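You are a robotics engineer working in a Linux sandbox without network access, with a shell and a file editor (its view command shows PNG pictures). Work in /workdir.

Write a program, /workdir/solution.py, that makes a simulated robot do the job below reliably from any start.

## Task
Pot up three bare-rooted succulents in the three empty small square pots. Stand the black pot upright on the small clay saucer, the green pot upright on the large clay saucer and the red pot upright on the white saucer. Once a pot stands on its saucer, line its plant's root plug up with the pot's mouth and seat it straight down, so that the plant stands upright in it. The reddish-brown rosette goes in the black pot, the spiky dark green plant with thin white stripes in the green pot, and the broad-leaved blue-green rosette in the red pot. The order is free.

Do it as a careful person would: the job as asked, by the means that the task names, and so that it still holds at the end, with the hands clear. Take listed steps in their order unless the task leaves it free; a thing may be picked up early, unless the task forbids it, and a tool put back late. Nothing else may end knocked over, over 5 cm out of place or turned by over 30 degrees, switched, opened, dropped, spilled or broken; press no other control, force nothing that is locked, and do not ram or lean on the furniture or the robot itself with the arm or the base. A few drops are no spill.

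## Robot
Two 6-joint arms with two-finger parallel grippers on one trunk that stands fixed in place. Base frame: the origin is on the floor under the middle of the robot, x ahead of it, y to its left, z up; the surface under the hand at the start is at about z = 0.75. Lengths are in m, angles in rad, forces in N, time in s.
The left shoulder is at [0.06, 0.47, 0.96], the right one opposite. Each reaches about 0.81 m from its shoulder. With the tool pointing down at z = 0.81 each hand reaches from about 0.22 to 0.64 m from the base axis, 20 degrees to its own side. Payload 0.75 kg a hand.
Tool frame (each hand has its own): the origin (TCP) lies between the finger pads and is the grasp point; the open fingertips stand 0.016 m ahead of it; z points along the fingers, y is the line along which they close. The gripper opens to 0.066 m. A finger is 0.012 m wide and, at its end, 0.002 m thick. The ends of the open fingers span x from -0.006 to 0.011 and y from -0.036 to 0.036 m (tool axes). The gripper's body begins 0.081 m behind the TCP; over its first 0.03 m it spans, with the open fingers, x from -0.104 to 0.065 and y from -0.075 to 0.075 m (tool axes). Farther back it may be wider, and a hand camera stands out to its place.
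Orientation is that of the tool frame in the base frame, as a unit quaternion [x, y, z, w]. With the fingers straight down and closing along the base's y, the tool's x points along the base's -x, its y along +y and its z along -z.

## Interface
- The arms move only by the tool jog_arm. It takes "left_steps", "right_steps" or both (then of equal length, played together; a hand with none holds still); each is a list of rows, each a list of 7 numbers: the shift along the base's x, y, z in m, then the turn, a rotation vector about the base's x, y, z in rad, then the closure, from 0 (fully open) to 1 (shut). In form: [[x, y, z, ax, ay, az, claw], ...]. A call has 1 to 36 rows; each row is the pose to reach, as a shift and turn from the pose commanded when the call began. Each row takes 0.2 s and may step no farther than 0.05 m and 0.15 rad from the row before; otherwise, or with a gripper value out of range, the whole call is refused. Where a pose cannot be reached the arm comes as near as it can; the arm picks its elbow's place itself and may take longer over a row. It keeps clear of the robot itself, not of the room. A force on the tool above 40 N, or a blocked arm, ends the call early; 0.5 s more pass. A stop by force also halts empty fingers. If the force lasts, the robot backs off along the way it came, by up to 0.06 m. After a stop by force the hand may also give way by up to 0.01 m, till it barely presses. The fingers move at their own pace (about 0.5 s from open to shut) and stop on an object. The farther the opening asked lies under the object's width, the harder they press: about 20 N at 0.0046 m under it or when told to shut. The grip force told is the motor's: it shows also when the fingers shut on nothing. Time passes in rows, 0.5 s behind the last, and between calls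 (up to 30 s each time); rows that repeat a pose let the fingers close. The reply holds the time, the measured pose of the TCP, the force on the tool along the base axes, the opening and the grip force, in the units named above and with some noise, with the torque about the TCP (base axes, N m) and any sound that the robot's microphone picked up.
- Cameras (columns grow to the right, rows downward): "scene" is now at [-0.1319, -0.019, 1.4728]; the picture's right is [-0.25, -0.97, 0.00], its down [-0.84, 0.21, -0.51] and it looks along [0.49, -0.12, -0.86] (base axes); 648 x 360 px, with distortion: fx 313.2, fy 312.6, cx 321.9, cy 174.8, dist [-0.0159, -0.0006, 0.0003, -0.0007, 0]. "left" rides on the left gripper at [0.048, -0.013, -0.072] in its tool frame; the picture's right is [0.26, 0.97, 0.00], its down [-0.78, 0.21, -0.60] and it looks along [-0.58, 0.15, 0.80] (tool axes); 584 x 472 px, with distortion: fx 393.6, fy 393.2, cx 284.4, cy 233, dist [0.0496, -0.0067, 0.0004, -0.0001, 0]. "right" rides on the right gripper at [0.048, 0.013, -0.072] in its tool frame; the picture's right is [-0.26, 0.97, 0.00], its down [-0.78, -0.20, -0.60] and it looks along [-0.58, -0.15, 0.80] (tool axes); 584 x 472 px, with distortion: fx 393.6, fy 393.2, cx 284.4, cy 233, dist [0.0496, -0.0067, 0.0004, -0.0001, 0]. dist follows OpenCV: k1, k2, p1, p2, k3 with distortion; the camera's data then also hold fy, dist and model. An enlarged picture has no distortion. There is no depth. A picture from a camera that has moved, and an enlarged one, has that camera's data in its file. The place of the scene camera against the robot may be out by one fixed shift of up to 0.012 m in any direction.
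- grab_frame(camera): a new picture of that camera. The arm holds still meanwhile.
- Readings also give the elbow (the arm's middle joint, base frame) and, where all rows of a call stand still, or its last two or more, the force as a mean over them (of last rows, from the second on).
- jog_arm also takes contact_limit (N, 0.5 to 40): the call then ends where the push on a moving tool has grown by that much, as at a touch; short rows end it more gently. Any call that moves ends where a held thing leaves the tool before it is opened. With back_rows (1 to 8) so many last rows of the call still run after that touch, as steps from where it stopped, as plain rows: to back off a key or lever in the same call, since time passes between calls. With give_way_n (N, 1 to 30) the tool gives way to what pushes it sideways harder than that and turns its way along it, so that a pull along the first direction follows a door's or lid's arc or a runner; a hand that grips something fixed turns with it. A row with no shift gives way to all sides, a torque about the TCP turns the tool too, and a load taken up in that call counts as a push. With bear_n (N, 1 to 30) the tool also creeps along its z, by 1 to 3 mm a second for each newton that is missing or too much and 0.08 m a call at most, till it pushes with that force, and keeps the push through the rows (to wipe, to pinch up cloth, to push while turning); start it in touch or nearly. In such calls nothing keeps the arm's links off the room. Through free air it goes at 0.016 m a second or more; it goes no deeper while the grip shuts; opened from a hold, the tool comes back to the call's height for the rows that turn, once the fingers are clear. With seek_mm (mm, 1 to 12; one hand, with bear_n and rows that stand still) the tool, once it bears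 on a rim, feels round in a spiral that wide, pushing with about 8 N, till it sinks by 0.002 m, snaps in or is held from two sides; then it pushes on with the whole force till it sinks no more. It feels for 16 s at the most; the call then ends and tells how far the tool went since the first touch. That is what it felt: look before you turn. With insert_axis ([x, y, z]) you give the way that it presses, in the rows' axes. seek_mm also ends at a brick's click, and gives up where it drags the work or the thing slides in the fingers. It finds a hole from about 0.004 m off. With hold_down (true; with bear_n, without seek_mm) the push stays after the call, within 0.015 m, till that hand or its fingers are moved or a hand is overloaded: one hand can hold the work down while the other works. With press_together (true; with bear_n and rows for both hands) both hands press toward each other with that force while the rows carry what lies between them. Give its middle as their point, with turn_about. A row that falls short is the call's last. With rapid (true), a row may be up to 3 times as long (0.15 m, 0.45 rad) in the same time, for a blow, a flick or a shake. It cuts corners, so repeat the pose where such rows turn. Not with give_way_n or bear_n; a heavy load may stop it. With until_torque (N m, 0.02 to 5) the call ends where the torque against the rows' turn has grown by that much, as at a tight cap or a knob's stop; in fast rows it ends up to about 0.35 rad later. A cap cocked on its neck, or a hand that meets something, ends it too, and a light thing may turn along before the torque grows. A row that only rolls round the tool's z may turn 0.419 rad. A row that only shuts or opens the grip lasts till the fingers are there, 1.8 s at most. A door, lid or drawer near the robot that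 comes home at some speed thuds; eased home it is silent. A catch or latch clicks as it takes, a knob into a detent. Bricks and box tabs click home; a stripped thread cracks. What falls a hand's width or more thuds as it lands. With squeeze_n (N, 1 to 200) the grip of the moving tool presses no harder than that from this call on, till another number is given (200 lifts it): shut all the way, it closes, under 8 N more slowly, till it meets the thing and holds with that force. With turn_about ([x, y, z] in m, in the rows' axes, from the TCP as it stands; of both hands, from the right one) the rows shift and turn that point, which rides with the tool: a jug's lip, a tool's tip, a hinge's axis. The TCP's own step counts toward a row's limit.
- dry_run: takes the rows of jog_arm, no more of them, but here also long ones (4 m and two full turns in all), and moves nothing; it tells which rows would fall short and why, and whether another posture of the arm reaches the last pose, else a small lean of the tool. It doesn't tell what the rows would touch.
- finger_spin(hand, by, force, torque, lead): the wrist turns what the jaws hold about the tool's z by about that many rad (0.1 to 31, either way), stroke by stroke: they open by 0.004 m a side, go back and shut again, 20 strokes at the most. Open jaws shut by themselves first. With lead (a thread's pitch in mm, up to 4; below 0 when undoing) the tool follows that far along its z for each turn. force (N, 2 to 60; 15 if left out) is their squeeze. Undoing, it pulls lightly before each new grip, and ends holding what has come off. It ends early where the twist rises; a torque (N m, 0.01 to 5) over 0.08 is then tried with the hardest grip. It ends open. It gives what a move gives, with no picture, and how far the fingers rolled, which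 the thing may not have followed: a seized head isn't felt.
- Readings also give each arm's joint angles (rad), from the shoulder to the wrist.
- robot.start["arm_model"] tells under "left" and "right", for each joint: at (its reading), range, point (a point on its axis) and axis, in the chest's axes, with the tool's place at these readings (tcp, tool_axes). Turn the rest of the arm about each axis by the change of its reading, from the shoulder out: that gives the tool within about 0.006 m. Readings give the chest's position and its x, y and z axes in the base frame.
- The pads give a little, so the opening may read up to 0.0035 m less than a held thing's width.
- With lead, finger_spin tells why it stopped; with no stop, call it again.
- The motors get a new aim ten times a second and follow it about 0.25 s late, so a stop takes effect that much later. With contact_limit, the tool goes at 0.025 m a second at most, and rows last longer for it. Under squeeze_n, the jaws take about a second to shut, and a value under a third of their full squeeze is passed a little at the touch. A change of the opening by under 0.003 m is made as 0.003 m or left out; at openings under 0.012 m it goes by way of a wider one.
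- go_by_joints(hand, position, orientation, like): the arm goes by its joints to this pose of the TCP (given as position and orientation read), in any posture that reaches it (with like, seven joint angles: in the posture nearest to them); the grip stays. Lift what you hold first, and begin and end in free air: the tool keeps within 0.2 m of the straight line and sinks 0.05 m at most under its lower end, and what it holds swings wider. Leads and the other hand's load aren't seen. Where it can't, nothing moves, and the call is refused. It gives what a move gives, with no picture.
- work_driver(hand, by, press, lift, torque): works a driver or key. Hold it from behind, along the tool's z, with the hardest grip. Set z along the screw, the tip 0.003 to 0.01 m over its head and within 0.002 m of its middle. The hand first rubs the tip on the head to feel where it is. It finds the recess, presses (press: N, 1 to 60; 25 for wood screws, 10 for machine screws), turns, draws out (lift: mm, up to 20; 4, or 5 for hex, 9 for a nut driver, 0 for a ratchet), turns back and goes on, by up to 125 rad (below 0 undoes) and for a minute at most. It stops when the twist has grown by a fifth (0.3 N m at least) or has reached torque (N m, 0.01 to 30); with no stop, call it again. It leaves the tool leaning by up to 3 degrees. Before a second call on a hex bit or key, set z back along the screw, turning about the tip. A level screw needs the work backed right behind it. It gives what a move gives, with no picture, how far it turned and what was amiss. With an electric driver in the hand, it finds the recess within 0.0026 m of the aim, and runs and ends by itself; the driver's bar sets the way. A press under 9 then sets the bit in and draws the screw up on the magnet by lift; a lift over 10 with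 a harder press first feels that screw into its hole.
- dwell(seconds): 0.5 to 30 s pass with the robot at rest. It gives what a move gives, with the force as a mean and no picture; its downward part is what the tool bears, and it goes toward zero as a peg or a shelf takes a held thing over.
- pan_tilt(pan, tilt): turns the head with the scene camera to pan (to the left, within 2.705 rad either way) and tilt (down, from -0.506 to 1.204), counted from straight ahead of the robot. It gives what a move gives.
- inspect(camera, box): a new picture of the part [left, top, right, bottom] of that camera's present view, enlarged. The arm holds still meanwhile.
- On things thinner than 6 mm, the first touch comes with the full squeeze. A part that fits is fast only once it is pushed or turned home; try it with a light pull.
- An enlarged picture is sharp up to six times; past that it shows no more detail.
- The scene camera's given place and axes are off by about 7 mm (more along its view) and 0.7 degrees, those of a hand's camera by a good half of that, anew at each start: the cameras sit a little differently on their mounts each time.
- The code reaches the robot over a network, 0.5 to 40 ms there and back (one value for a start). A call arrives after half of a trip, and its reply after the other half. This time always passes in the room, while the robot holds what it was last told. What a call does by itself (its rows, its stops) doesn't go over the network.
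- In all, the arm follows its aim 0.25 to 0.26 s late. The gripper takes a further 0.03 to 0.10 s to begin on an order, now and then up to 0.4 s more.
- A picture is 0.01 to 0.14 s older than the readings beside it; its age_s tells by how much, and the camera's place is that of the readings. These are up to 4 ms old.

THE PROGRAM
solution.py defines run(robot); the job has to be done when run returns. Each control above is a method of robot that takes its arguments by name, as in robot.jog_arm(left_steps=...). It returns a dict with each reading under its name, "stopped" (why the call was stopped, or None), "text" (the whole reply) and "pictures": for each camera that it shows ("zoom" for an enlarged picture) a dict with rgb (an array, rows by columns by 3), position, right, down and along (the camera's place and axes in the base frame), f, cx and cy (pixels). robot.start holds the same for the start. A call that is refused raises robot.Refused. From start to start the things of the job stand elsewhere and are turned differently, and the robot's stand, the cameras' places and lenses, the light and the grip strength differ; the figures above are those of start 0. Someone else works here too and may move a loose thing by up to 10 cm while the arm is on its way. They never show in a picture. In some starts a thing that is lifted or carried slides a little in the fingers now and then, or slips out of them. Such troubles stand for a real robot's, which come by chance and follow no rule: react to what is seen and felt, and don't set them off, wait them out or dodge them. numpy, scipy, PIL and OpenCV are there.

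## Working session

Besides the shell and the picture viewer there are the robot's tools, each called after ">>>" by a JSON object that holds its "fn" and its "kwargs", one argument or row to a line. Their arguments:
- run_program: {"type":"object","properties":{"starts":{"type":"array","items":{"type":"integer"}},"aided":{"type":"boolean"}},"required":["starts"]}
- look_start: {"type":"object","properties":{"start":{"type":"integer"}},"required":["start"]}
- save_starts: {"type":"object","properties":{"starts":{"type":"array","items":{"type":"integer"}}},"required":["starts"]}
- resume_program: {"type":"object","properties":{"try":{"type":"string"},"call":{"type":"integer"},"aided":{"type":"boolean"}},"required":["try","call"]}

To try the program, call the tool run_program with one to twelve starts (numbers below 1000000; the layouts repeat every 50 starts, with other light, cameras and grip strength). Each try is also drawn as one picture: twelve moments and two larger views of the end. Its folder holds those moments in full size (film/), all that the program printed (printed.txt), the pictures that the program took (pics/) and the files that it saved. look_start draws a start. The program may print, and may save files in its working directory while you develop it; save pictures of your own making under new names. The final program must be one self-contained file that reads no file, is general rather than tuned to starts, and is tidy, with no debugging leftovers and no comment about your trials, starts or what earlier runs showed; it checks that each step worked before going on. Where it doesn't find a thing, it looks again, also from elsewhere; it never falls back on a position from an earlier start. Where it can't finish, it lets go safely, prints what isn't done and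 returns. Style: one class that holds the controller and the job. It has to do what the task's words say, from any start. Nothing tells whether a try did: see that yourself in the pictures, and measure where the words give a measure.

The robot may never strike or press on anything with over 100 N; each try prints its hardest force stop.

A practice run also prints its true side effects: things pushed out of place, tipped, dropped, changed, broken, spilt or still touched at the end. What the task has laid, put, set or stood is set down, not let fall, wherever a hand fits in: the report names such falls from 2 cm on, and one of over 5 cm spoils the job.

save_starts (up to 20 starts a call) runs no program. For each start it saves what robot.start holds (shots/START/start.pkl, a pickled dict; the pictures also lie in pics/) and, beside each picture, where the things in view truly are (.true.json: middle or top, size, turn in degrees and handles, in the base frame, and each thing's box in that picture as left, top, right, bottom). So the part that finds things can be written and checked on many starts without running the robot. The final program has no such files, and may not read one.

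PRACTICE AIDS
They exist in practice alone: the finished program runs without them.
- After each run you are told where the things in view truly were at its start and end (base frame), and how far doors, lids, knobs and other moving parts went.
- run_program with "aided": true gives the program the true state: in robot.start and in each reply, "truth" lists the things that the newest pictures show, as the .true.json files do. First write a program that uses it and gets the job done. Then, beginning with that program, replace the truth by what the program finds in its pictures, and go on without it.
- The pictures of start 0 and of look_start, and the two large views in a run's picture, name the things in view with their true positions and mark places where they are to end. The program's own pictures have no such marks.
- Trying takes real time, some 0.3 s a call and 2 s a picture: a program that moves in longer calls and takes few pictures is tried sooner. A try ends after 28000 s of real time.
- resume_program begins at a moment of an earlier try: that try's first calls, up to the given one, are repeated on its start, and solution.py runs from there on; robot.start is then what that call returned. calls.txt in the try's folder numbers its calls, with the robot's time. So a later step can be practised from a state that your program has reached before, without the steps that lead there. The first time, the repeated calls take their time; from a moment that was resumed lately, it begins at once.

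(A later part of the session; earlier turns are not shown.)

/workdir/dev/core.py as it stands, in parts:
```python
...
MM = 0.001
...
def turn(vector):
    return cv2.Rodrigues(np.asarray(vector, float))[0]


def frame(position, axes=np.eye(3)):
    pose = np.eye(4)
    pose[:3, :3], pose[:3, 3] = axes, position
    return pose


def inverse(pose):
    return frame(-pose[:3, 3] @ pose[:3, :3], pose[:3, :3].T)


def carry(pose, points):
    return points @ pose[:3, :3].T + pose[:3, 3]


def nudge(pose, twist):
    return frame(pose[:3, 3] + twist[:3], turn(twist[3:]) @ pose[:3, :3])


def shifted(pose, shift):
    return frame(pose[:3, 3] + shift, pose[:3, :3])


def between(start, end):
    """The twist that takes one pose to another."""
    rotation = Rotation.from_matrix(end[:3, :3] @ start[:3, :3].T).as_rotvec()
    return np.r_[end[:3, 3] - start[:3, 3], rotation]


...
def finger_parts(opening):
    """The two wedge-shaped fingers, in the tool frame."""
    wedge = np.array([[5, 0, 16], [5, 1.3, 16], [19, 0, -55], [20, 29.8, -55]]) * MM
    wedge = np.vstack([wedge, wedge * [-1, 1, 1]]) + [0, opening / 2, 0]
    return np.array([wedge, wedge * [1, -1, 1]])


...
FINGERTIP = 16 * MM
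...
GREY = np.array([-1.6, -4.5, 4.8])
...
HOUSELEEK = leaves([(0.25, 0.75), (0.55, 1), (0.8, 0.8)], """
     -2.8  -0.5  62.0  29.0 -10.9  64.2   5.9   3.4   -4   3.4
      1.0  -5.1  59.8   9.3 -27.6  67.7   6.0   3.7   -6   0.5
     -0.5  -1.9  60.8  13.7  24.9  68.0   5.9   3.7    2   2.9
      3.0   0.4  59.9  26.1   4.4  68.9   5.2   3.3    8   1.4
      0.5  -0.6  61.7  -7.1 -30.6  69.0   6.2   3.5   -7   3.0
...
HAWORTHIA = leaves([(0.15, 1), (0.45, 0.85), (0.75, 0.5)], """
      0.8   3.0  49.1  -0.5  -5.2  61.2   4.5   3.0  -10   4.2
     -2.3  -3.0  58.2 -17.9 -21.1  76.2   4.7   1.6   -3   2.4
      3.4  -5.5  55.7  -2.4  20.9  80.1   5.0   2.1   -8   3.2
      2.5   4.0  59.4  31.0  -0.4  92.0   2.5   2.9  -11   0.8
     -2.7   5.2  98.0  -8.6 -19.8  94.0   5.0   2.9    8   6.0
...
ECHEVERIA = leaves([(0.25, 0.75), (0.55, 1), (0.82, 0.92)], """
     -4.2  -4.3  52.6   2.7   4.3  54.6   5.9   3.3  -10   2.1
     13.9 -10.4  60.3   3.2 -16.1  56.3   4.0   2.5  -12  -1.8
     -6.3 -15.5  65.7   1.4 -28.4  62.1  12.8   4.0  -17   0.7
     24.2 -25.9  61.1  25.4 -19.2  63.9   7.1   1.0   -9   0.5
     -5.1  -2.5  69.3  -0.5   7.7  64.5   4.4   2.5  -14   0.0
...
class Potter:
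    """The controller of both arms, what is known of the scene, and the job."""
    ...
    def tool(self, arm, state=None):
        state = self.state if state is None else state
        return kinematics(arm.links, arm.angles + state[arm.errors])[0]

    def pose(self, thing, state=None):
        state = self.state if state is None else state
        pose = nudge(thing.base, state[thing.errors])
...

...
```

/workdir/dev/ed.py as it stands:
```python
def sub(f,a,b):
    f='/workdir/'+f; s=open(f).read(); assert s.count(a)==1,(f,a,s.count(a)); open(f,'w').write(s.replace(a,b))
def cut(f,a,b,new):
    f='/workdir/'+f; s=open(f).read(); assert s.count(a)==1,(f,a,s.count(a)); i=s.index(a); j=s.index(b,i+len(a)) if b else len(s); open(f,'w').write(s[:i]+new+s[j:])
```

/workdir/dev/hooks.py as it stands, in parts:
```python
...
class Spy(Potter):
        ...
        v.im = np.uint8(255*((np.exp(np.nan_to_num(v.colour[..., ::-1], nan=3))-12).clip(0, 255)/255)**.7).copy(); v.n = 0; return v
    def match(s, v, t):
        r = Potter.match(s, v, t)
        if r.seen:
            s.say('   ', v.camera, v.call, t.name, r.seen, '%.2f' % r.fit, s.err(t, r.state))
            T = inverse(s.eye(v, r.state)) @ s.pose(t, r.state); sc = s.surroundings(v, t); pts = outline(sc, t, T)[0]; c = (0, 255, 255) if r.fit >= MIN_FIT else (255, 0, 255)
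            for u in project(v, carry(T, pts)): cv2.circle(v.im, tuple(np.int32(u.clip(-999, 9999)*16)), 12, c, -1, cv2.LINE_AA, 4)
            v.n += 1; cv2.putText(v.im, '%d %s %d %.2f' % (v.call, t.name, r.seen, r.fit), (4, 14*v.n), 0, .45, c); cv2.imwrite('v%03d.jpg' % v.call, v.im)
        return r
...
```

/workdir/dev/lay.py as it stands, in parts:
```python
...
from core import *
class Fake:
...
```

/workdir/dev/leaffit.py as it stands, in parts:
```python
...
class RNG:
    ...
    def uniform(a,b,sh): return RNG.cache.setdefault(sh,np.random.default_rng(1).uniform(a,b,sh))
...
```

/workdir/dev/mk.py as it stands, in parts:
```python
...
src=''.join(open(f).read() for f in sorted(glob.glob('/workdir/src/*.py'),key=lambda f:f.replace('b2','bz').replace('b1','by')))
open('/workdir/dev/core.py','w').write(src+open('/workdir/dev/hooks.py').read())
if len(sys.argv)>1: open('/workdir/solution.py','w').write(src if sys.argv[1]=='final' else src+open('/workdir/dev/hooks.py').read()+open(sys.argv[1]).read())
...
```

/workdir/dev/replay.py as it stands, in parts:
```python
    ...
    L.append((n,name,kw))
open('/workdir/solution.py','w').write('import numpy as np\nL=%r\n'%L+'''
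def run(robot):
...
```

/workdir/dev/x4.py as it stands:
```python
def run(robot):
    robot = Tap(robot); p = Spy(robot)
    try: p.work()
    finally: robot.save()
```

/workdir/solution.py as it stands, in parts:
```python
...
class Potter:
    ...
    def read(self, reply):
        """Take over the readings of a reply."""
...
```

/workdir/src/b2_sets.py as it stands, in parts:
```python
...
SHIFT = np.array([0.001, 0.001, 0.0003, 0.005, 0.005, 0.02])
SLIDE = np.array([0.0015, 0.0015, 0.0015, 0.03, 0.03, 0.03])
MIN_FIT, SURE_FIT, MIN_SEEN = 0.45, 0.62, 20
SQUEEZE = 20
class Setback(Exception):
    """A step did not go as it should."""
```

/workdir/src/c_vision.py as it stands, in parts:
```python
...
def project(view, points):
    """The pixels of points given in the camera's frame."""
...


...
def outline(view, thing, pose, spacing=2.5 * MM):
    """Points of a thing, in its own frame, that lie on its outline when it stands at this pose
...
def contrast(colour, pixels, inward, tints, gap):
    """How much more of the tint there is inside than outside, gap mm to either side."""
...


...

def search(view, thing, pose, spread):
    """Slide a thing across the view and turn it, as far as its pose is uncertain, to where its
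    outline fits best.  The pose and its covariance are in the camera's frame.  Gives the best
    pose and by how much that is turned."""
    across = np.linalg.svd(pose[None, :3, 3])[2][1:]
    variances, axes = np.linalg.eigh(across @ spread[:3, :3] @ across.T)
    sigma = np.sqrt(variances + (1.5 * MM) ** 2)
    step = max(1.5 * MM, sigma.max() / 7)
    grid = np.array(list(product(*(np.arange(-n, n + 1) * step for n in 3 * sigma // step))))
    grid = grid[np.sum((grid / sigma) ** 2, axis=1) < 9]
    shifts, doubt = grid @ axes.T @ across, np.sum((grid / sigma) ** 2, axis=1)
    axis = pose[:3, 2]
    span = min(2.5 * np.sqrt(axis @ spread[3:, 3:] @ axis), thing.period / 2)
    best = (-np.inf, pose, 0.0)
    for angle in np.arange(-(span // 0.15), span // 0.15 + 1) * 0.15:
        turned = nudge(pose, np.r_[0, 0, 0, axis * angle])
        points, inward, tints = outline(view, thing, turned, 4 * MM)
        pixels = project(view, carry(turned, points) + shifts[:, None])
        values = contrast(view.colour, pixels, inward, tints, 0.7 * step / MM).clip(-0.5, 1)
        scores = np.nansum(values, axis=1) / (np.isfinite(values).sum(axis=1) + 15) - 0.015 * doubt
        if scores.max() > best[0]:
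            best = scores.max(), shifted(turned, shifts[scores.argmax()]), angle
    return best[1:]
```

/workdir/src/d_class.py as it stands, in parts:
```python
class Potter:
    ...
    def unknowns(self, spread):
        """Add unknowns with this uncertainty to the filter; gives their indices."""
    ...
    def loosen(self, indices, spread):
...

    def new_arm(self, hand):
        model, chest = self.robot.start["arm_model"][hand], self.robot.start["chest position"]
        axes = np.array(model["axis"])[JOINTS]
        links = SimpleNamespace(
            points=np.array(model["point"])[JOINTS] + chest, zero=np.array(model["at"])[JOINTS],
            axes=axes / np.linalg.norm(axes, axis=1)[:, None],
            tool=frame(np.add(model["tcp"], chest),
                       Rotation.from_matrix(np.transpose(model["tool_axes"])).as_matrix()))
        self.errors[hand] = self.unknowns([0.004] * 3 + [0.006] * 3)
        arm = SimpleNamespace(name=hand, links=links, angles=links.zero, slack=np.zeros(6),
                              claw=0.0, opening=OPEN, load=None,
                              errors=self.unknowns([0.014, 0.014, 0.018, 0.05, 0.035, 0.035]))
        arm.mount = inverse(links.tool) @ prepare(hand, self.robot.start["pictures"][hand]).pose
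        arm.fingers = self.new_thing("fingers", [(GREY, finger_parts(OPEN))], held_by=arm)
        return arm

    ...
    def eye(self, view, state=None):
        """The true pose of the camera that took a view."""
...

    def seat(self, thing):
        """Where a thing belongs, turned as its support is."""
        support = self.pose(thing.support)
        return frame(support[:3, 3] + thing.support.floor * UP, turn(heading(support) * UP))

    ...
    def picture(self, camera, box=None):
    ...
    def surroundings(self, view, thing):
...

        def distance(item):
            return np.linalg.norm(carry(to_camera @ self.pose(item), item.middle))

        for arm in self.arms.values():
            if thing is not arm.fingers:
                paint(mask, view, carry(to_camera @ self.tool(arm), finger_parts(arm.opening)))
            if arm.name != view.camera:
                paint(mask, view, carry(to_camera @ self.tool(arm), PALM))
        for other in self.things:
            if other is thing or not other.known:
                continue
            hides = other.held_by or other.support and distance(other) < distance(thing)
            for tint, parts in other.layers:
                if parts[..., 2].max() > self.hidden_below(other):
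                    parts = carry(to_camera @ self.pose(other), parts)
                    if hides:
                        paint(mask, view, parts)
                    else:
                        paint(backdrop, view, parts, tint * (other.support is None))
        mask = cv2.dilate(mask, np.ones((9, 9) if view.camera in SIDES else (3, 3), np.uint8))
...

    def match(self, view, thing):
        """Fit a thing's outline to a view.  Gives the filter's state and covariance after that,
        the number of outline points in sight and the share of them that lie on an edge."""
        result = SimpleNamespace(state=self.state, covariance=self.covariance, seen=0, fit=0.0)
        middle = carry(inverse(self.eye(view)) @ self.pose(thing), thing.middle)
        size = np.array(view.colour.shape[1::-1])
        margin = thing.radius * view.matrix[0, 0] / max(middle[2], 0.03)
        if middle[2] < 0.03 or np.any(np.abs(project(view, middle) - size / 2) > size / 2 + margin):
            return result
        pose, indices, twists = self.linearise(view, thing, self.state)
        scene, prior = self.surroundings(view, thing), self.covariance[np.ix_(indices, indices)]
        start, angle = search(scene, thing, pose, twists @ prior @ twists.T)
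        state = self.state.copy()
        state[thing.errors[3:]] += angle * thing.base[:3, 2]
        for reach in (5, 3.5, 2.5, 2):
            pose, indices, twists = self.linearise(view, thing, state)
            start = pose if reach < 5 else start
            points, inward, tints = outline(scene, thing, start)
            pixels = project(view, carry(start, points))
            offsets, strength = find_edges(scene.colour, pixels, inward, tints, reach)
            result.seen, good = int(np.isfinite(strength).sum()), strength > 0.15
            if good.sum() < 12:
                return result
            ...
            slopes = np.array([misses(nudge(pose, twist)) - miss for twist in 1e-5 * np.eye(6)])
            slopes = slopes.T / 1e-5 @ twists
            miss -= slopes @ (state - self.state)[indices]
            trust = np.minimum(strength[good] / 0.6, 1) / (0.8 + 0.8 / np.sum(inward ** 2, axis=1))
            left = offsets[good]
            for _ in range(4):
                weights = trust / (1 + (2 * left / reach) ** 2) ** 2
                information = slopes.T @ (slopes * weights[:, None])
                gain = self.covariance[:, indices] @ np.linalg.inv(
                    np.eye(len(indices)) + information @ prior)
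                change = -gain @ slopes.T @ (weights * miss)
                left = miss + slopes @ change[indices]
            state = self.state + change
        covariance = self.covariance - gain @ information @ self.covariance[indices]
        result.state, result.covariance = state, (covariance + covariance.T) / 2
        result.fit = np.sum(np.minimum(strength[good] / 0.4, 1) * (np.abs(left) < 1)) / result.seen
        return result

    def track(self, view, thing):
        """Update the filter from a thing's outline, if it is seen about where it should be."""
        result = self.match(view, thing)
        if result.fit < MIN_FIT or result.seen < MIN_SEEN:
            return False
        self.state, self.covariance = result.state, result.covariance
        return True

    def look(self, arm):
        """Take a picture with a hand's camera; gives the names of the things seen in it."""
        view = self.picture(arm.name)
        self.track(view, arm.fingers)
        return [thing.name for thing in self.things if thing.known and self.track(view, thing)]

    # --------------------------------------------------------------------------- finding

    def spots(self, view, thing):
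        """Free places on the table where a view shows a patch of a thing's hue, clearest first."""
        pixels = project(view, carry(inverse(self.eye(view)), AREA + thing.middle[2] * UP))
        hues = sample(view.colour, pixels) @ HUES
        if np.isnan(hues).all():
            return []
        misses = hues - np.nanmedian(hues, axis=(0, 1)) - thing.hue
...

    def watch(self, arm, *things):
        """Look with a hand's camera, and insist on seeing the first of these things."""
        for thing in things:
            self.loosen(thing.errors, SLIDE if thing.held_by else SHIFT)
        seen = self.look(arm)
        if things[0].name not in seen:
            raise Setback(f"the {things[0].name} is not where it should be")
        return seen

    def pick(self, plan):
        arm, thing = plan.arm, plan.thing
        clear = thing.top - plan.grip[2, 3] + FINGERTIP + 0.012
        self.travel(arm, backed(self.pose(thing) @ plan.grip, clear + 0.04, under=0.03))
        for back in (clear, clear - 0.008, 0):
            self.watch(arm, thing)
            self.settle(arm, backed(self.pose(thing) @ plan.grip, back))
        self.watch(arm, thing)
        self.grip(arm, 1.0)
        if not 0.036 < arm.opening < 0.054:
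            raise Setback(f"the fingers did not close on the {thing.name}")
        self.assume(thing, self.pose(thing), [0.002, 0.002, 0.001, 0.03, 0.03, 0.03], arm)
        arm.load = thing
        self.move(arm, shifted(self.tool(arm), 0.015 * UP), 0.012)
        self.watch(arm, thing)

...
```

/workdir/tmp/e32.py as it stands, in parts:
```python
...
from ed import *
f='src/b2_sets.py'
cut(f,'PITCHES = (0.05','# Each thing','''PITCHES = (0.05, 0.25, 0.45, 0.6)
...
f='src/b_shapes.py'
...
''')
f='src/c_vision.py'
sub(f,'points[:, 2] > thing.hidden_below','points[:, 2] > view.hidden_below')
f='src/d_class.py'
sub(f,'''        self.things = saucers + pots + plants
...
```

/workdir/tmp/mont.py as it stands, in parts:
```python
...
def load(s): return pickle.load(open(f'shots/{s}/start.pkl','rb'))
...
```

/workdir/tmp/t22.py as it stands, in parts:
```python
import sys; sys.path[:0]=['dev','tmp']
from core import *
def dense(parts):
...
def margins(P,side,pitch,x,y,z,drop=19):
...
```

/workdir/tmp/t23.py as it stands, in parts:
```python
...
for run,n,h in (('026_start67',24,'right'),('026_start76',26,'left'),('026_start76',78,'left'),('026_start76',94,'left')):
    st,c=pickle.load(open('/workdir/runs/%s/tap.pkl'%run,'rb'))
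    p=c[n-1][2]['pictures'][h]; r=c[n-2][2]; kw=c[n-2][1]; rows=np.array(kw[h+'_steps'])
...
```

View /workdir/tmp/a.jpg

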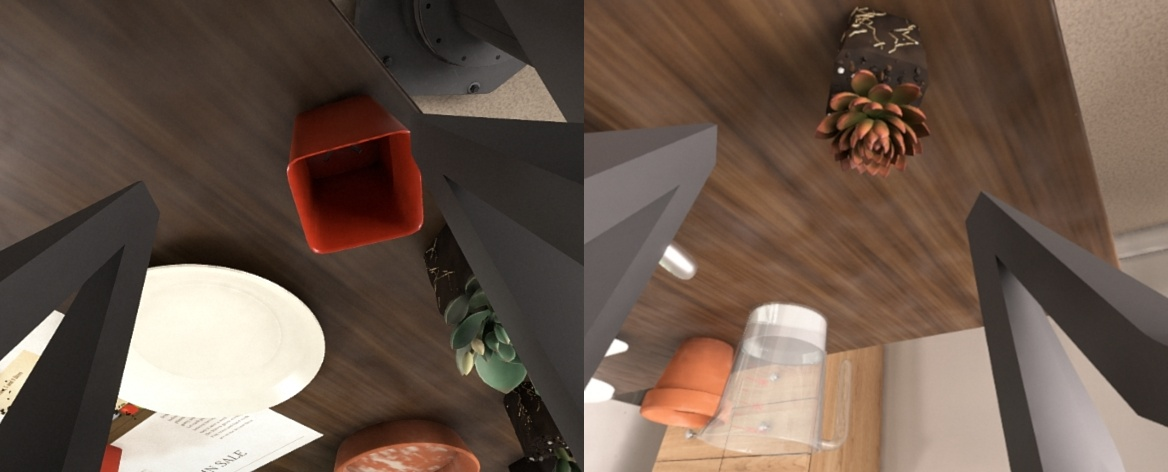

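```bash
cd /workdir && cat > tmp/t24.py <<'E'
from t22 import *
for name,L,S in (('HOU',HOUSELEEK,(0,1,2,3)),('HAW',HAWORTHIA,(0,1,2,3)),('ECH',ECHEVERIA,(0,2,3))):
    P=dense(L); P=P[np.hypot(P[:,0],P[:,1])>.017]
    for side in S:
        row=''
        for pitch in (.05,.25,.45,.6,.75):
            def score(x,y):
                m=np.array([margins(P,side,pitch,x+dx,y,37) for dx in (-1.5,1.5)]); return (m[:,0].min(),m[:,1].max(),m[:,2].min())
            best=max(((score(x,y),x,y) for x in (-6,-4,-2,0,2,4,6) for y in (-4,-3,-2,0,2,3,4)),key=lambda e:min(e[0][0]-1,e[0][2]+3)+.2*e[0][0]-.05*abs(e[2])-.05*abs(e[1]))
            (a,w,c),x,y=best; row+=' | x%+d y%+d a%4.1f w%4.1f c%4.1f'%(x,y,a,w,c)
        print(name,side,row)
E
cd tmp && sed -i "s#\['dev','tmp'\]#['/workdir/dev','/workdir/tmp']#" t22.py && python3 t24.py; cat t11.py
```

```text
HOU 0  | x+6 y-2 a 4.4 w30.5 c 1.4 | x+6 y-2 a 4.2 w30.5 c-0.0 | x+0 y-2 a 4.2 w30.5 c-1.6 | x+0 y-2 a 4.2 w30.5 c-1.6 | x-6 y+0 a 9.1 w20.5 c-1.8
HOU 1  | x+6 y-2 a 6.4 w26.0 c 2.9 | x+4 y-2 a 6.0 w28.5 c 2.5 | x+6 y-2 a 6.0 w28.5 c 2.5 | x+0 y-2 a 6.0 w28.5 c 0.0 | x+2 y-2 a 6.0 w28.5 c 0.0
HOU 2  | x-4 y+3 a 5.1 w30.5 c 1.4 | x-2 y+2 a 6.1 w27.5 c 1.4 | x+0 y+2 a 6.1 w27.5 c 1.4 | x+2 y+2 a 6.1 w27.5 c 1.4 | x+6 y+2 a 6.1 w27.5 c 1.2
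HOU 3  | x-4 y+2 a 7.0 w26.0 c 2.9 | x+0 y+0 a 6.9 w26.0 c 2.9 | x+2 y+2 a 7.8 w26.0 c 2.9 | x+6 y+2 a 8.9 w26.0 c 1.5 | x-6 y+0 a13.7 w20.5 c 1.9
HAW 0  | x+0 y-2 a 1.6 w33.0 c-4.4 | x-6 y-3 a 2.6 w33.0 c-4.2 | x-2 y-4 a 6.5 w30.0 c-1.1 | x+0 y-4 a 6.9 w30.0 c-1.1 | x+6 y-4 a 6.9 w30.0 c-1.1
HAW 1  | x+0 y-2 a 0.8 w33.0 c-5.2 | x-6 y-2 a 0.9 w30.5 c-1.5 | x-6 y+0 a 8.8 w23.5 c 2.0 | x-4 y+0 a 9.2 w23.5 c 2.7 | x+2 y+0 a 9.2 w23.5 c 2.4
HAW 2  | x-6 y+2 a 1.6 w33.0 c-1.1 | x-6 y+3 a 4.1 w31.5 c-2.6 | x+0 y+4 a 5.4 w31.5 c-2.6 | x+0 y+4 a 5.4 w31.5 c-2.6 | x-6 y+4 a12.8 w20.5 c-1.6
HAW 3  | x-6 y+2 a 0.8 w33.0 c-4.2 | x-6 y+2 a 5.1 w21.5 c-0.1 | x-6 y+2 a13.6 w20.5 c 4.6 | x-6 y+0 a17.6 w20.5 c 6.6 | x-6 y+0 a21.6 w20.5 c 8.7
ECH 0  | x+6 y-4 a 4.3 w29.5 c 0.0 | x+4 y-4 a 4.3 w32.5 c-0.4 | x+6 y-4 a 4.5 w32.5 c-0.6 | x-6 y-4 a 4.9 w29.5 c-2.1 | x-6 y-4 a 7.6 w20.5 c-2.1
ECH 2  | x-6 y+2 a 5.2 w29.0 c 0.0 | x-6 y+2 a 6.3 w28.5 c 0.6 | x-4 y+2 a 6.4 w28.5 c 0.6 | x-2 y+3 a 7.1 w28.5 c 0.3 | x-2 y+3 a 7.4 w28.5 c 0.4
ECH 3  | x+6 y+3 a-1.8 w33.0 c-7.6 | x-6 y+2 a-1.5 w33.0 c-5.1 | x-6 y+3 a 2.8 w29.5 c-4.2 | x-6 y+2 a 6.4 w25.0 c-1.6 | x-6 y+3 a11.5 w20.5 c-1.4
import sys; sys.path[:0]=['dev']
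from lay import *
from multiprocessing import Pool
def box(t):
    c=np.array(t['centre']); s=np.array(t['size'])/2; g=np.array(list(product(*[np.linspace(-1,1,7)]*3)))*s
    return g@turn(np.radians(t['yaw'])*UP).T+c
def one(s):
    p=layout(s)
    if not p: return '%d incomplete'%s
    out=[]; o=np.subtract(p.T['metal scoop']['centre'],[.595,.25,.771]) if 'metal scoop' in p.T else np.subtract(p.T['green echeveria']['centre'],[.705,-.231,.801]) if 'green echeveria' in p.T else np.zeros(3); o[2]=0
    others={n:box(dict(centre=o+c,size=z,yaw=y)) for n,c,z,y in (('jug',[.635,.535,.822],[.173,.12,.145],110),('tub',[.675,.035,.785],[.13,.13,.071],0),('gech',[.705,-.231,.801],[.072,.078,.096],0),('mister',[.765,.31,.85],[.1,.1,.2],0))}
    for _ in range(6):
        ready=[t for t in p.jobs if p.in_place(t.support) and not p.in_place(t)]
        pl=min(map(p.plan,ready),key=lambda q:q.cost); t=getattr(pl,'thing',None)
        if t is None: out.append('STUCK'); break
        pick=p.pose(t)@pl.grip; seat=p.seat(t)@frame([0,0,0],turn(pl.spin*UP)); place=seat@pl.grip
        room=p.room([pick,backed(pick,.03),backed(pick,.06),place],but=(t.name,t.support.name))
        cl=min((gap([*finger_parts(OPEN),*PALM],np.vstack([carry(inverse(q),b) for q in (pick,backed(pick,.05),place)])),n) for n,b in others.items())
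        el=min(wrap(joint_angles(pl.arm.links,q,pl.arm.links.zero))[2] for q in (pick,place,shifted(place,.07*UP)))
        if pl.cost>1.3 or cl[0]<.04: out.append('%s %.1f %s s%.0f p%.2f room %.0f el %.2f'%(t.name[:5],pl.cost,pl.arm.name[0],heading(pl.grip)/np.pi*2%4,np.pi-lean(pl.grip),room*1e3,el)+(' clutter %.0f %s'%(cl[0]*1e3,cl[1]) if cl[0]<.04 else ''))
        p.assume(t,seat,np.zeros(6))
    return '%d '%s+' | '.join(out)
if __name__=='__main__':
    for r in Pool(2).imap(one,range(30)):
        if len(r)>4: print(r)
```

```bash
cd /workdir && cat > dev/snap.py <<'E'
"""replay a run's own solution.py on its tap and save the filter before each watch: python3 dev/snap.py 'RUNS'"""
import sys,glob,pickle,os,cv2,numpy as np,copy
from multiprocessing import Pool
cv2.setNumThreads(1)
class Fake:
    class Refused(Exception): pass
    def __init__(s,st,calls): s.start,s.calls,s.i=st,calls,0
    def __getattr__(s,name):
        def call(**kw):
            n,k,r=s.calls[s.i]; s.i+=1
            assert n==name,(s.i,n,name)
            r=dict(r)
            if r.get('pictures'): r['pictures']={c:dict(p,rgb=cv2.imdecode(p['rgb'],1)) for c,p in r['pictures'].items()}
            return r
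        return call
def state(p):
    return dict(state=p.state.copy(),cov=p.covariance.copy(),arms={h:(a.angles.copy(),a.opening) for h,a in p.arms.items()},
                things=[(t.base.copy(),t.known,t.held_by and t.held_by.name) for t in p.things])
def one(run):
    st,calls=pickle.load(open(run+'/tap.pkl','rb')); f=Fake(st,calls); G={}
    d='/tmp/snap/'+os.path.basename(run); os.makedirs(d,exist_ok=True); os.chdir(d)
    exec(open(run+'/solution.py').read(),G); P=G['Potter']; out=[]; w=P.watch
    G['Spy'].match=P.match; G['Tap'].save=lambda s:0
    def watch(p,arm,*things):
        e=dict(state(p),hand=arm.name,call=f.i+1,names=[t.name for t in things],ok=False); out.append(e)
        r=w(p,arm,*things); e['ok']=True; e['after']=state(p); return r
    P.watch=watch
    try: G['run'](f)
    except Exception as e: print(run,'ended',repr(e)[:80])
    pickle.dump(out,open(run+'/snaps.pkl','wb')); return run,len(out),f.i,len(calls)
if __name__=='__main__':
    for r in Pool(2).imap(one,sorted(sum([glob.glob('/workdir/runs/'+a) for a in sys.argv[1:]],[]))): print(r,flush=True)
E
time OMP_NUM_THREADS=1 OPENBLAS_NUM_THREADS=1 python3 dev/snap.py '026*' '019*' 2>&1 | grep -v "is not where\|STOP\|Not done\|was stopped"
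```

```text
Still running in the background as job /tmp/bash_jobs.1000/6060f251d638 (pid 6145).
```

```bash
cd /workdir && cat /tmp/bash_jobs.1000/6060f251d638/stdout | cut -c1-100 | tail -22; cat > dev/snaptest.py <<'E'
"""python3 dev/snaptest.py MODE RUNS : MODE fail | first | held | slide"""
import sys,glob,pickle,os,time; sys.path.insert(0,'/workdir/dev')
from core import *
import core
from multiprocessing import Pool
cv2.setNumThreads(1)
class One:
    def __init__(s,st): s.start=st
    def grab_frame(s,camera): return s.reply
def restore(p,e):
    p.state,p.covariance=e['state'].copy(),e['cov'].copy()
    for h,(a,o) in e['arms'].items(): A=p.arms[h]; A.angles,A.opening=a.copy(),o; A.fingers.layers=[(GREY,finger_parts(o))]
    for t,(b,k,h) in zip(p.things,e['things']): t.base,t.known,t.held_by=b.copy(),k,h and p.arms[h]
def one(run):
    mode=sys.argv[1]; st,calls=pickle.load(open(run+'/tap.pkl','rb')); S=pickle.load(open(run+'/snaps.pkl','rb')); rb=One(st); p=Potter(rb); out=[]
    rng=np.random.default_rng(1); last=None
    for e in S:
        restore(p,e); arm=p.arms[e['hand']]; T=[next(t for t in p.things if t.name==n) for n in e['names']]; t=T[0]
        first=(e['names'],bool(t.held_by))!=last; last=(e['names'],bool(t.held_by))
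        if mode=='fail' and e['ok'] or mode!='fail' and not e['ok']: continue
        if mode in('first','wide') and (not first or t.held_by): continue
        if mode in('held','slide') and not(t.held_by and first): continue
        r=dict(calls[e['call']-1][2]); r['pictures']={c:dict(q,rgb=cv2.imdecode(q['rgb'],1)) for c,q in r['pictures'].items()}; rb.reply=r
        rel=lambda:inverse(p.tool(arm))@p.pose(t)
        if e['ok']: restore(p,e['after']); ref=rel(); restore(p,e)
        if mode=='wide':
            p.state[arm.errors]+=rng.normal(size=6)*[.014,.014,.018,.04,.03,.03]
        if mode=='slide':
            a=rng.uniform(-.25,.25); piv=frame([0,0,.012]); t.base=shifted(piv@frame([0,0,0],turn([0,a,0]))@inverse(piv)@t.base,[rng.uniform(-.003,.003),0,rng.uniform(-.008,.008)])
        t0=time.time()
        try: p.watch(arm,*T); ok=True
        except Setback: ok=False
        d=np.zeros(6)
        if ok and e['ok']:
            now=rel(); d=between(ref,now); d[:3]=carry(now,np.array([0,0,.02]))-carry(ref,np.array([0,0,.02]))
        out.append((os.path.basename(run),e['call'],t.name,ok,np.linalg.norm(d[:3])*1e3,np.degrees(np.linalg.norm(d[3:])),time.time()-t0))
    return out
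if __name__=='__main__':
    R=sum(Pool(2).map(one,sorted(sum([glob.glob('/workdir/runs/'+a) for a in sys.argv[2:]],[]))),[])
    d=np.array([r[4:] for r in R if r[3]]).reshape(-1,3); print(len(R),'looks',sum(not r[3] for r in R),'missed; mm/deg/s p50,90,max',*[np.round(np.percentile(d[:,k],[50,90,100]),1) for k in range(3) if len(d)])
    print('; '.join('%s %d %s %s'%(r[0][:3]+'_'+r[0][-2:],r[1],r[2][:9],'%.0fmm %.0f°'%r[4:6] if r[3] else 'MISS') for r in R if sys.argv[1]=='fail' or not r[3] or r[4]>4 or r[5]>6)[:1500])
E
export OMP_NUM_THREADS=1 OPENBLAS_NUM_THREADS=1; python3 dev/mk.py dev/x4.py; time python3 dev/snaptest.py fail '026*' '019*'; time python3 dev/snaptest.py wide '019*'; time python3 dev/snaptest.py slide '019*'
```

```text
('/workdir/runs/019_start50', 51, 223, 223)
('/workdir/runs/019_start51', 51, 224, 224)
('/workdir/runs/019_start52', 52, 231, 231)
('/workdir/runs/019_start53', 59, 248, 248)
('/workdir/runs/019_start54', 67, 321, 321)
('/workdir/runs/019_start55', 60, 339, 339)
('/workdir/runs/019_start56', 60, 270, 270)
('/workdir/runs/019_start57', 51, 213, 213)
('/workdir/runs/019_start58', 52, 227, 227)
('/workdir/runs/019_start59', 60, 253, 253)
('/workdir/runs/019_start60', 51, 235, 235)
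('/workdir/runs/019_start61', 51, 216, 216)
('/workdir/runs/026_start54', 27, 246, 246)
('/workdir/runs/026_start55', 30, 283, 283)
('/workdir/runs/026_start67', 22, 210, 210)
('/workdir/runs/026_start72', 30, 280, 280)
('/workdir/runs/026_start73', 30, 288, 288)
('/workdir/runs/026_start74', 30, 299, 299)
('/workdir/runs/026_start75', 26, 243, 243)
('/workdir/runs/026_start76', 18, 168, 168)
16 looks 16 missed; mm/deg/s p50,90,max
019_52 111 green pot MISS; 019_53 197 spiky pla MISS; 019_54 96 blue-gree MISS; 019_54 264 red pot MISS; 019_55 88 red pot MISS; 019_55 141 black pot MISS; 019_56 81 blue-gree MISS; 019_58 51 red pot MISS; 019_59 80 blue-gree MISS; 026_54 65 spiky pla MISS; 026_67 24 red pot MISS; 026_67 202 spiky pla MISS; 026_75 148 reddish r MISS; 026_76 17 red pot MISS; 026_76 26 spiky pla MISS; 026_76 78 reddish r MISS
76 looks 15 missed; mm/deg/s p50,90,max [ 0.3  0.8 10.1] [0.2 0.7 1.8] [0.9 1.2 1.6]
019_50 156 reddish r MISS; 019_50 189 spiky pla MISS; 019_51 146 reddish r MISS; 019_51 185 spiky pla MISS; 019_52 194 spiky pla MISS; 019_53 177 spiky pla MISS; 019_54 184 green pot MISS; 019_55 296 spiky pla MISS; 019_56 164 reddish r MISS; 019_56 204 green pot MISS; 019_57 149 green pot MISS; 019_57 179 spiky pla MISS; 019_58 191 spiky pla 8mm 1°; 019_59 152 green pot MISS; 019_59 183 spiky pla MISS; 019_60 200 spiky pla 10mm 1°; 019_61 183 spiky pla MISS
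154 looks 17 missed; mm/deg/s p50,90,max [ 1.8  8.  11. ] [ 2.3 11.1 13.9] [0.7 1.  1.6]
019_50 33 red pot MISS; 019_50 61 black pot 1mm 9°; 019_50 65 black pot 5mm 12°; 019_50 95 blue-gree 7mm 5°; 019_50 165 reddish r 8mm 11°; 019_50 167 reddish r 9mm 6°; 019_50 203 spiky pla 4mm 4°; 019_51 28 red pot 5mm 11°; 019_51 58 blue-gree MISS; 019_51 159 reddish r MISS; 019_51 161 reddish r 7mm 5°; 019_51 202 spiky pla 6mm 7°; 019_52 31 red pot MISS; 019_52 56 blue-gree MISS; 019_52 59 blue-gree MISS; 019_52 170 reddish r 2mm 14°; 019_52 173 reddish r 8mm 5°; 019_52 212 spiky pla 7mm 8°; 019_53 35 black pot 5mm 11°; 019_53 64 reddish r MISS; 019_53 123 blue-gree 10mm 7°; 019_53 126 blue-gree MISS; 019_53 158 green pot 6mm 4°; 019_53 188 spiky pla 7mm 8°; 019_53 227 spiky pla 10mm 13°; 019_53 229 spiky pla 5mm 8°; 019_54 34 black pot 5mm 12°; 019_54 64 red pot 5mm 13°; 019_54 92 blue-gree 11mm 9°; 019_54 122 reddish r 8mm 7°; 019_54 156 blue-gree MISS; 019_54 234 spiky pla 5mm 11°; 019_54 291 green pot 8mm 10°; 019_55 33 red pot 5mm 12°; 019_55 114 red pot MISS; 019_55 179 black pot 9mm 7°; 019_55 220 reddish r 7mm 8°; 019_55 308 spiky pla 4mm 6°; 019_55 311 spiky pla 4mm 11°; 019_56 36 red pot 5mm 12°; 019_56 72 blue-gree MISS; 019_56 178 reddish r 4mm 14°; 019_56 182 reddish r 8mm 4°; 019_56 244 spiky pla 2mm 13°; 019_56 247 spiky pla 7mm 12°; 019_57 32 red pot 5mm 11°; 019_57 65 black pot 5mm 11°; 019_57 124 reddish r 8mm 5°; 019_57 127 reddish r 8mm 4°; 019_57 158 green pot 4mm 11°; 019_57 193 spiky pla 5mm 7°; 019_58 31 black pot 5mm 3°; 019_58 34 black pot MISS; 01
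real	0m10.163s
user	0m14.096s
sys	0m3.973s

real	0m36.997s
user	1m8.108s
sys	0m1.725s

real	0m58.623s
user	1m52.059s
sys	0m1.876s
```

```bash
cd /workdir && cp -r src src_v2 && python3 - <<'E'
import sys; sys.path.insert(0,'dev')
from ed import *
s=open('src/c_vision.py').read(); s=s[:s.index('def search(')]+'''def search(view, thing, pose, spread, widths=(1.2, 0.5, 0.2)):
    """Try ever closer scatters of poses round a thing's pose, as far as that is uncertain.  Gives
    the one at which its outline fits best, and how well.  All is in the camera's frame."""
    variances, axes = np.linalg.eigh(spread)
    root, best, score, found = axes * np.sqrt(np.abs(variances)), np.zeros(6), -np.inf, pose
    for width in widths:
        points, inward, tints = outline(view, thing, found, 4 * MM)
        if not len(points):
            break
        draws = best + width * SCATTER
        twists, lever = ((draws - best) @ root.T)[:, None], points @ found[:3, :3].T
        moves = twists[..., :3] + np.cross(twists[..., 3:], lever)
        pixels = project(view, found[:3, 3] + lever + moves)
        gap = max(1.0, 0.3 * np.std(moves[..., :2]) / MM)
        values = contrast(view.colour, pixels, inward, tints, gap).clip(-0.5, 1)
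        scores = np.nansum(values, axis=1) / (np.isfinite(values).sum(axis=1) + 15)
        scores -= 0.008 * np.sum(draws ** 2, axis=1)
        score, best = scores.max(), draws[scores.argmax()]
        found = nudge(pose, root @ best)
    return found, score
'''
open('src/c_vision.py','w').write(s)
sub('src/b2_sets.py','MIN_FIT,','SCATTER = np.vstack([np.zeros(6), np.random.default_rng(0).normal(size=(700, 6))])\nMIN_FIT,')
sub('src/b2_sets.py','SLIDE = np.array([0.0015, 0.0015, 0.0015, 0.03, 0.03, 0.03])','SLIDE = np.array([0.0007, 0.0007, 0.0007, 0.015, 0.015, 0.015])\nASKEW = np.array([0.014, 0.014, 0.018, 0.05, 0.035, 0.035])')
f='src/d_class.py'
sub(f,'errors=self.unknowns([0.014, 0.014, 0.018, 0.05, 0.035, 0.035]))','errors=self.unknowns(ASKEW))')
sub(f,'''    def match(self, view, thing):
        """Fit a thing's outline to a view.  Gives the filter's state and covariance after that,
        the number of outline points in sight and the share of them that lie on an edge."""
        result = SimpleNamespace(state=self.state, covariance=self.covariance, seen=0, fit=0.0)
''','''    def match(self, view, thing, doubt=0):
        """Fit a thing's outline to a view, with some doubt added to the filter's covariance.
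        Gives the filter after that, the number of outline points in sight and the share of them
        that lie on an edge."""
        covariance = self.covariance + doubt
        result = SimpleNamespace(state=self.state, covariance=covariance, seen=0, fit=0.0)
''')
sub(f,'''self.covariance[np.ix_(indices, indices)]
        start, angle = search(scene, thing, pose, twists @ prior @ twists.T)
        state = self.state.copy()
        state[thing.errors[3:]] += angle * thing.base[:3, 2]
''','''covariance[np.ix_(indices, indices)]
        start, _ = search(scene, thing, pose, twists @ prior @ twists.T)
        state = self.state
''')
sub(f,'gain = self.covariance[:, indices] @','gain = covariance[:, indices] @')
sub(f,'covariance = self.covariance - gain @ information @ self.covariance[indices]','covariance = covariance - gain @ information @ covariance[indices]')
cut(f,'    def track(self','    # --------------------------------------------------------------------------- finding','''    def track(self, view, thing, doubt=None):
        """Update the filter from a thing's outline, if it is seen about where it should be.  A
        doubt is taken up only where it explains the view clearly better."""
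        result = self.match(view, thing)
        if doubt is not None:
            other = self.match(view, thing, doubt)
            if other.fit * other.seen > 1.05 * result.fit * result.seen + 3:
                result = other
        if result.fit < MIN_FIT or result.seen < MIN_SEEN:
            return False
        self.state, self.covariance = result.state, result.covariance
        return True

    def doubt(self, arm, thing):
        """The covariance of a mishap: a held thing has slid and swung between the fingertips; or
        else the thing has shifted, and the arm is not as it was thought to be."""
        root = np.zeros((len(self.state), 12))
        if thing.held_by:
            lever, across = thing.base[:3, 3] - [0, 0, FINGERTIP], np.array([0, 1, 0])
            root[thing.errors, :6] = np.diag(2 * SLIDE)
            root[thing.errors, 6] = 0.12 * np.r_[np.cross(across, lever), across]
            root[thing.errors[:3], 7] = 0.005 * thing.base[:3, 2]
        else:
            root[thing.errors, :6], root[arm.errors, 6:] = np.diag(4 * SHIFT), np.diag(ASKEW)
        return root @ root.T

    def watch(self, arm, *things):
        """Look with a hand's camera, and insist on seeing the first of these things.  Gives the
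        names of all that were seen."""
        view = self.picture(arm.name)
        self.track(view, arm.fingers)
        for thing in things:
            self.loosen(thing.errors, SLIDE if thing.held_by else SHIFT)
        first = things[0]
        if not self.track(view, first, self.doubt(arm, first)):
            raise Setback(f"the {first.name} is not where it should be")
        return [thing.name for thing in self.things
                if thing is first or thing.known and self.track(view, thing)]

''')
cut(f,'''    def watch(self, arm, *things):
        """Look with a hand's camera, and insist on seeing the first of these things."""''','    def pick(self','')
sub('dev/hooks.py','def match(s, v, t):\n        r = Potter.match(s, v, t)','def match(s, v, t, *d):\n        r = Potter.match(s, v, t, *d)')
sub('dev/hooks.py',"t.name, r.seen, '%.2f' % r.fit, s.err","t.name + '?'*len(d), r.seen, '%.2f' % r.fit, s.err")
E
export OMP_NUM_THREADS=1 OPENBLAS_NUM_THREADS=1; python3 dev/mk.py dev/x4.py; python3 dev/snaptest.py fail '026*' '019*'; python3 dev/snaptest.py wide '019*'; python3 dev/snaptest.py held '019*'; python3 dev/snaptest.py slide '019*'
```

```text
16 looks 6 missed; mm/deg/s p50,90,max [0. 0. 0.] [0. 0. 0.] [1.5 1.9 1.9]
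019_52 111 green pot MISS; 019_53 197 spiky pla 0mm 0°; 019_54 96 blue-gree MISS; 019_54 264 red pot 0mm 0°; 019_55 88 red pot 0mm 0°; 019_55 141 black pot MISS; 019_56 81 blue-gree 0mm 0°; 019_58 51 red pot MISS; 019_59 80 blue-gree MISS; 026_54 65 spiky pla 0mm 0°; 026_67 24 red pot 0mm 0°; 026_67 202 spiky pla MISS; 026_75 148 reddish r 0mm 0°; 026_76 17 red pot 0mm 0°; 026_76 26 spiky pla 0mm 0°; 026_76 78 reddish r 0mm 0°
76 looks 0 missed; mm/deg/s p50,90,max [0.5 2.7 7.5] [0.3 1.  1.6] [1.3 1.7 2.1]
019_50 189 spiky pla 5mm 1°; 019_51 185 spiky pla 4mm 1°; 019_56 164 reddish r 5mm 1°; 019_58 191 spiky pla 8mm 1°; 019_59 18 black pot 7mm 0°
154 looks 0 missed; mm/deg/s p50,90,max [0.1 0.5 6.9] [0.2 0.8 5.3] [1.2 1.6 2. ]
019_53 188 spiky pla 7mm 5°; 019_59 27 black pot 4mm 4°
154 looks 0 missed; mm/deg/s p50,90,max [ 0.4  3.1 14. ] [ 0.3  4.1 10.6] [1.2 1.6 2.2]
019_53 123 blue-gree 10mm 7°; 019_53 126 blue-gree 12mm 4°; 019_53 188 spiky pla 7mm 8°; 019_53 227 spiky pla 3mm 7°; 019_53 229 spiky pla 6mm 11°; 019_54 92 blue-gree 10mm 8°; 019_54 122 reddish r 8mm 7°; 019_54 232 spiky pla 5mm 6°; 019_55 308 spiky pla 4mm 6°; 019_56 182 reddish r 11mm 4°; 019_56 244 spiky pla 1mm 7°; 019_56 247 spiky pla 7mm 4°; 019_57 94 blue-gree 14mm 2°; 019_57 124 reddish r 8mm 5°; 019_58 205 spiky pla 7mm 9°; 019_59 27 black pot 4mm 4°; 019_60 213 spiky pla 6mm 7°
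```

```bash
cd /workdir && python3 - <<'E'
import sys; sys.path.insert(0,'dev')
from ed import *
f='src/d_class.py'
sub(f,'np.diag(4 * SHIFT), np.diag(ASKEW)','np.diag(3 * SHIFT), np.diag(0.3 * ASKEW)')
cut(f,'    def watch(self','    # --------------------------------------------------------------------------- finding','''    def watch(self, arm, thing, *others):
        """Look with a hand's camera at all that is near, and insist on seeing one thing.  That and
        some others may have shifted a little.  Gives the names of all that were seen."""
        view = self.picture(arm.name)
        self.track(view, arm.fingers)
        for item in (thing, *others):
            self.loosen(item.errors, SLIDE if item.held_by else SHIFT)
        near = sorted((self.distance(view, item), k) for k, item in enumerate(self.things)
                      if item.known and item is not thing)
        seen = [self.things[k].name for distance, k in near
                if distance < 0.3 and self.track(view, self.things[k])]
        if not self.track(view, thing, self.doubt(arm, thing)):
            raise Setback(f"the {thing.name} is not where it should be")
        return seen

''')
sub(f,'''    def seat(self''','''    def distance(self, view, thing):
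        return np.linalg.norm(carry(self.pose(thing), thing.middle) - self.eye(view)[:3, 3])

    def seat(self''')
sub(f,'''
        def distance(item):
            return np.linalg.norm(carry(to_camera @ self.pose(item), item.middle))

''','')
sub(f,'hides = other.held_by or other.support and distance(other) < distance(thing)','''nearer = self.distance(view, other) < self.distance(view, thing)
            hides = other.held_by or other.support and nearer''')
s=open('dev/snaptest.py').read()
s=s.replace("        out.append((os.path.basename(run),e['call'],t.name,","""        nm=t.name
        if mode=='fail':
            TR={'black pot': 'red houseleek nursery pot','green pot': 'zebra haworthia nursery pot', 'red pot': 'blue echeveria nursery pot', 'reddish rosette': 'red houseleek', 'spiky plant': 'zebra haworthia', 'blue-green rosette': 'blue echeveria'}[nm]
            c=[[q['centre'] for q in calls[n][2].get('truth',[]) if q['name']==TR] for n in range(max(0,e['call']-5),e['call']+3)]; c=[q[0] for q in c if q]; nm='%.0f-'%(np.linalg.norm(np.subtract(c[0],c[-1]))*1e3)+nm
        out.append((os.path.basename(run),e['call'],nm,""")
open('dev/snaptest.py','w').write(s)
E
export OMP_NUM_THREADS=1 OPENBLAS_NUM_THREADS=1; python3 dev/mk.py dev/x4.py; python3 dev/snaptest.py fail '026*' '019*'; python3 dev/snaptest.py first '019*' '026*'; python3 dev/snaptest.py wide '019*'
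```

```text
16 looks 9 missed; mm/deg/s p50,90,max [0. 0. 0.] [0. 0. 0.] [0.8 1.5 1.6]
019_52 111 78-green  MISS; 019_53 197 189-spiky 0mm 0°; 019_54 96 12-blue-g MISS; 019_54 264 0-red pot 0mm 0°; 019_55 88 13-red po 0mm 0°; 019_55 141 90-black  MISS; 019_56 81 199-blue- 0mm 0°; 019_58 51 94-red po MISS; 019_59 80 73-blue-g MISS; 026_54 65 58-spiky  MISS; 026_67 24 0-red pot 0mm 0°; 026_67 202 97-spiky  MISS; 026_75 148 64-reddis MISS; 026_76 17 71-red po MISS; 026_76 26 0-spiky p 0mm 0°; 026_76 78 0-reddish 0mm 0°
118 looks 0 missed; mm/deg/s p50,90,max [0.3 1.6 6.3] [0.2 0.7 5.3] [0.9 1.2 1.8]
019_59 18 black pot 6mm 1°
76 looks 8 missed; mm/deg/s p50,90,max [ 0.6  3.4 11.7] [0.4 1.1 4. ] [0.9 1.2 1.7]
019_50 156 reddish r MISS; 019_50 189 spiky pla MISS; 019_51 185 spiky pla MISS; 019_52 194 spiky pla MISS; 019_53 177 spiky pla MISS; 019_54 18 black pot 12mm 4°; 019_54 184 green pot MISS; 019_56 164 reddish r 5mm 0°; 019_56 204 green pot MISS; 019_57 179 spiky pla MISS; 019_58 191 spiky pla 6mm 2°; 019_59 18 black pot 6mm 1°; 019_60 200 spiky pla 6mm 1°
```

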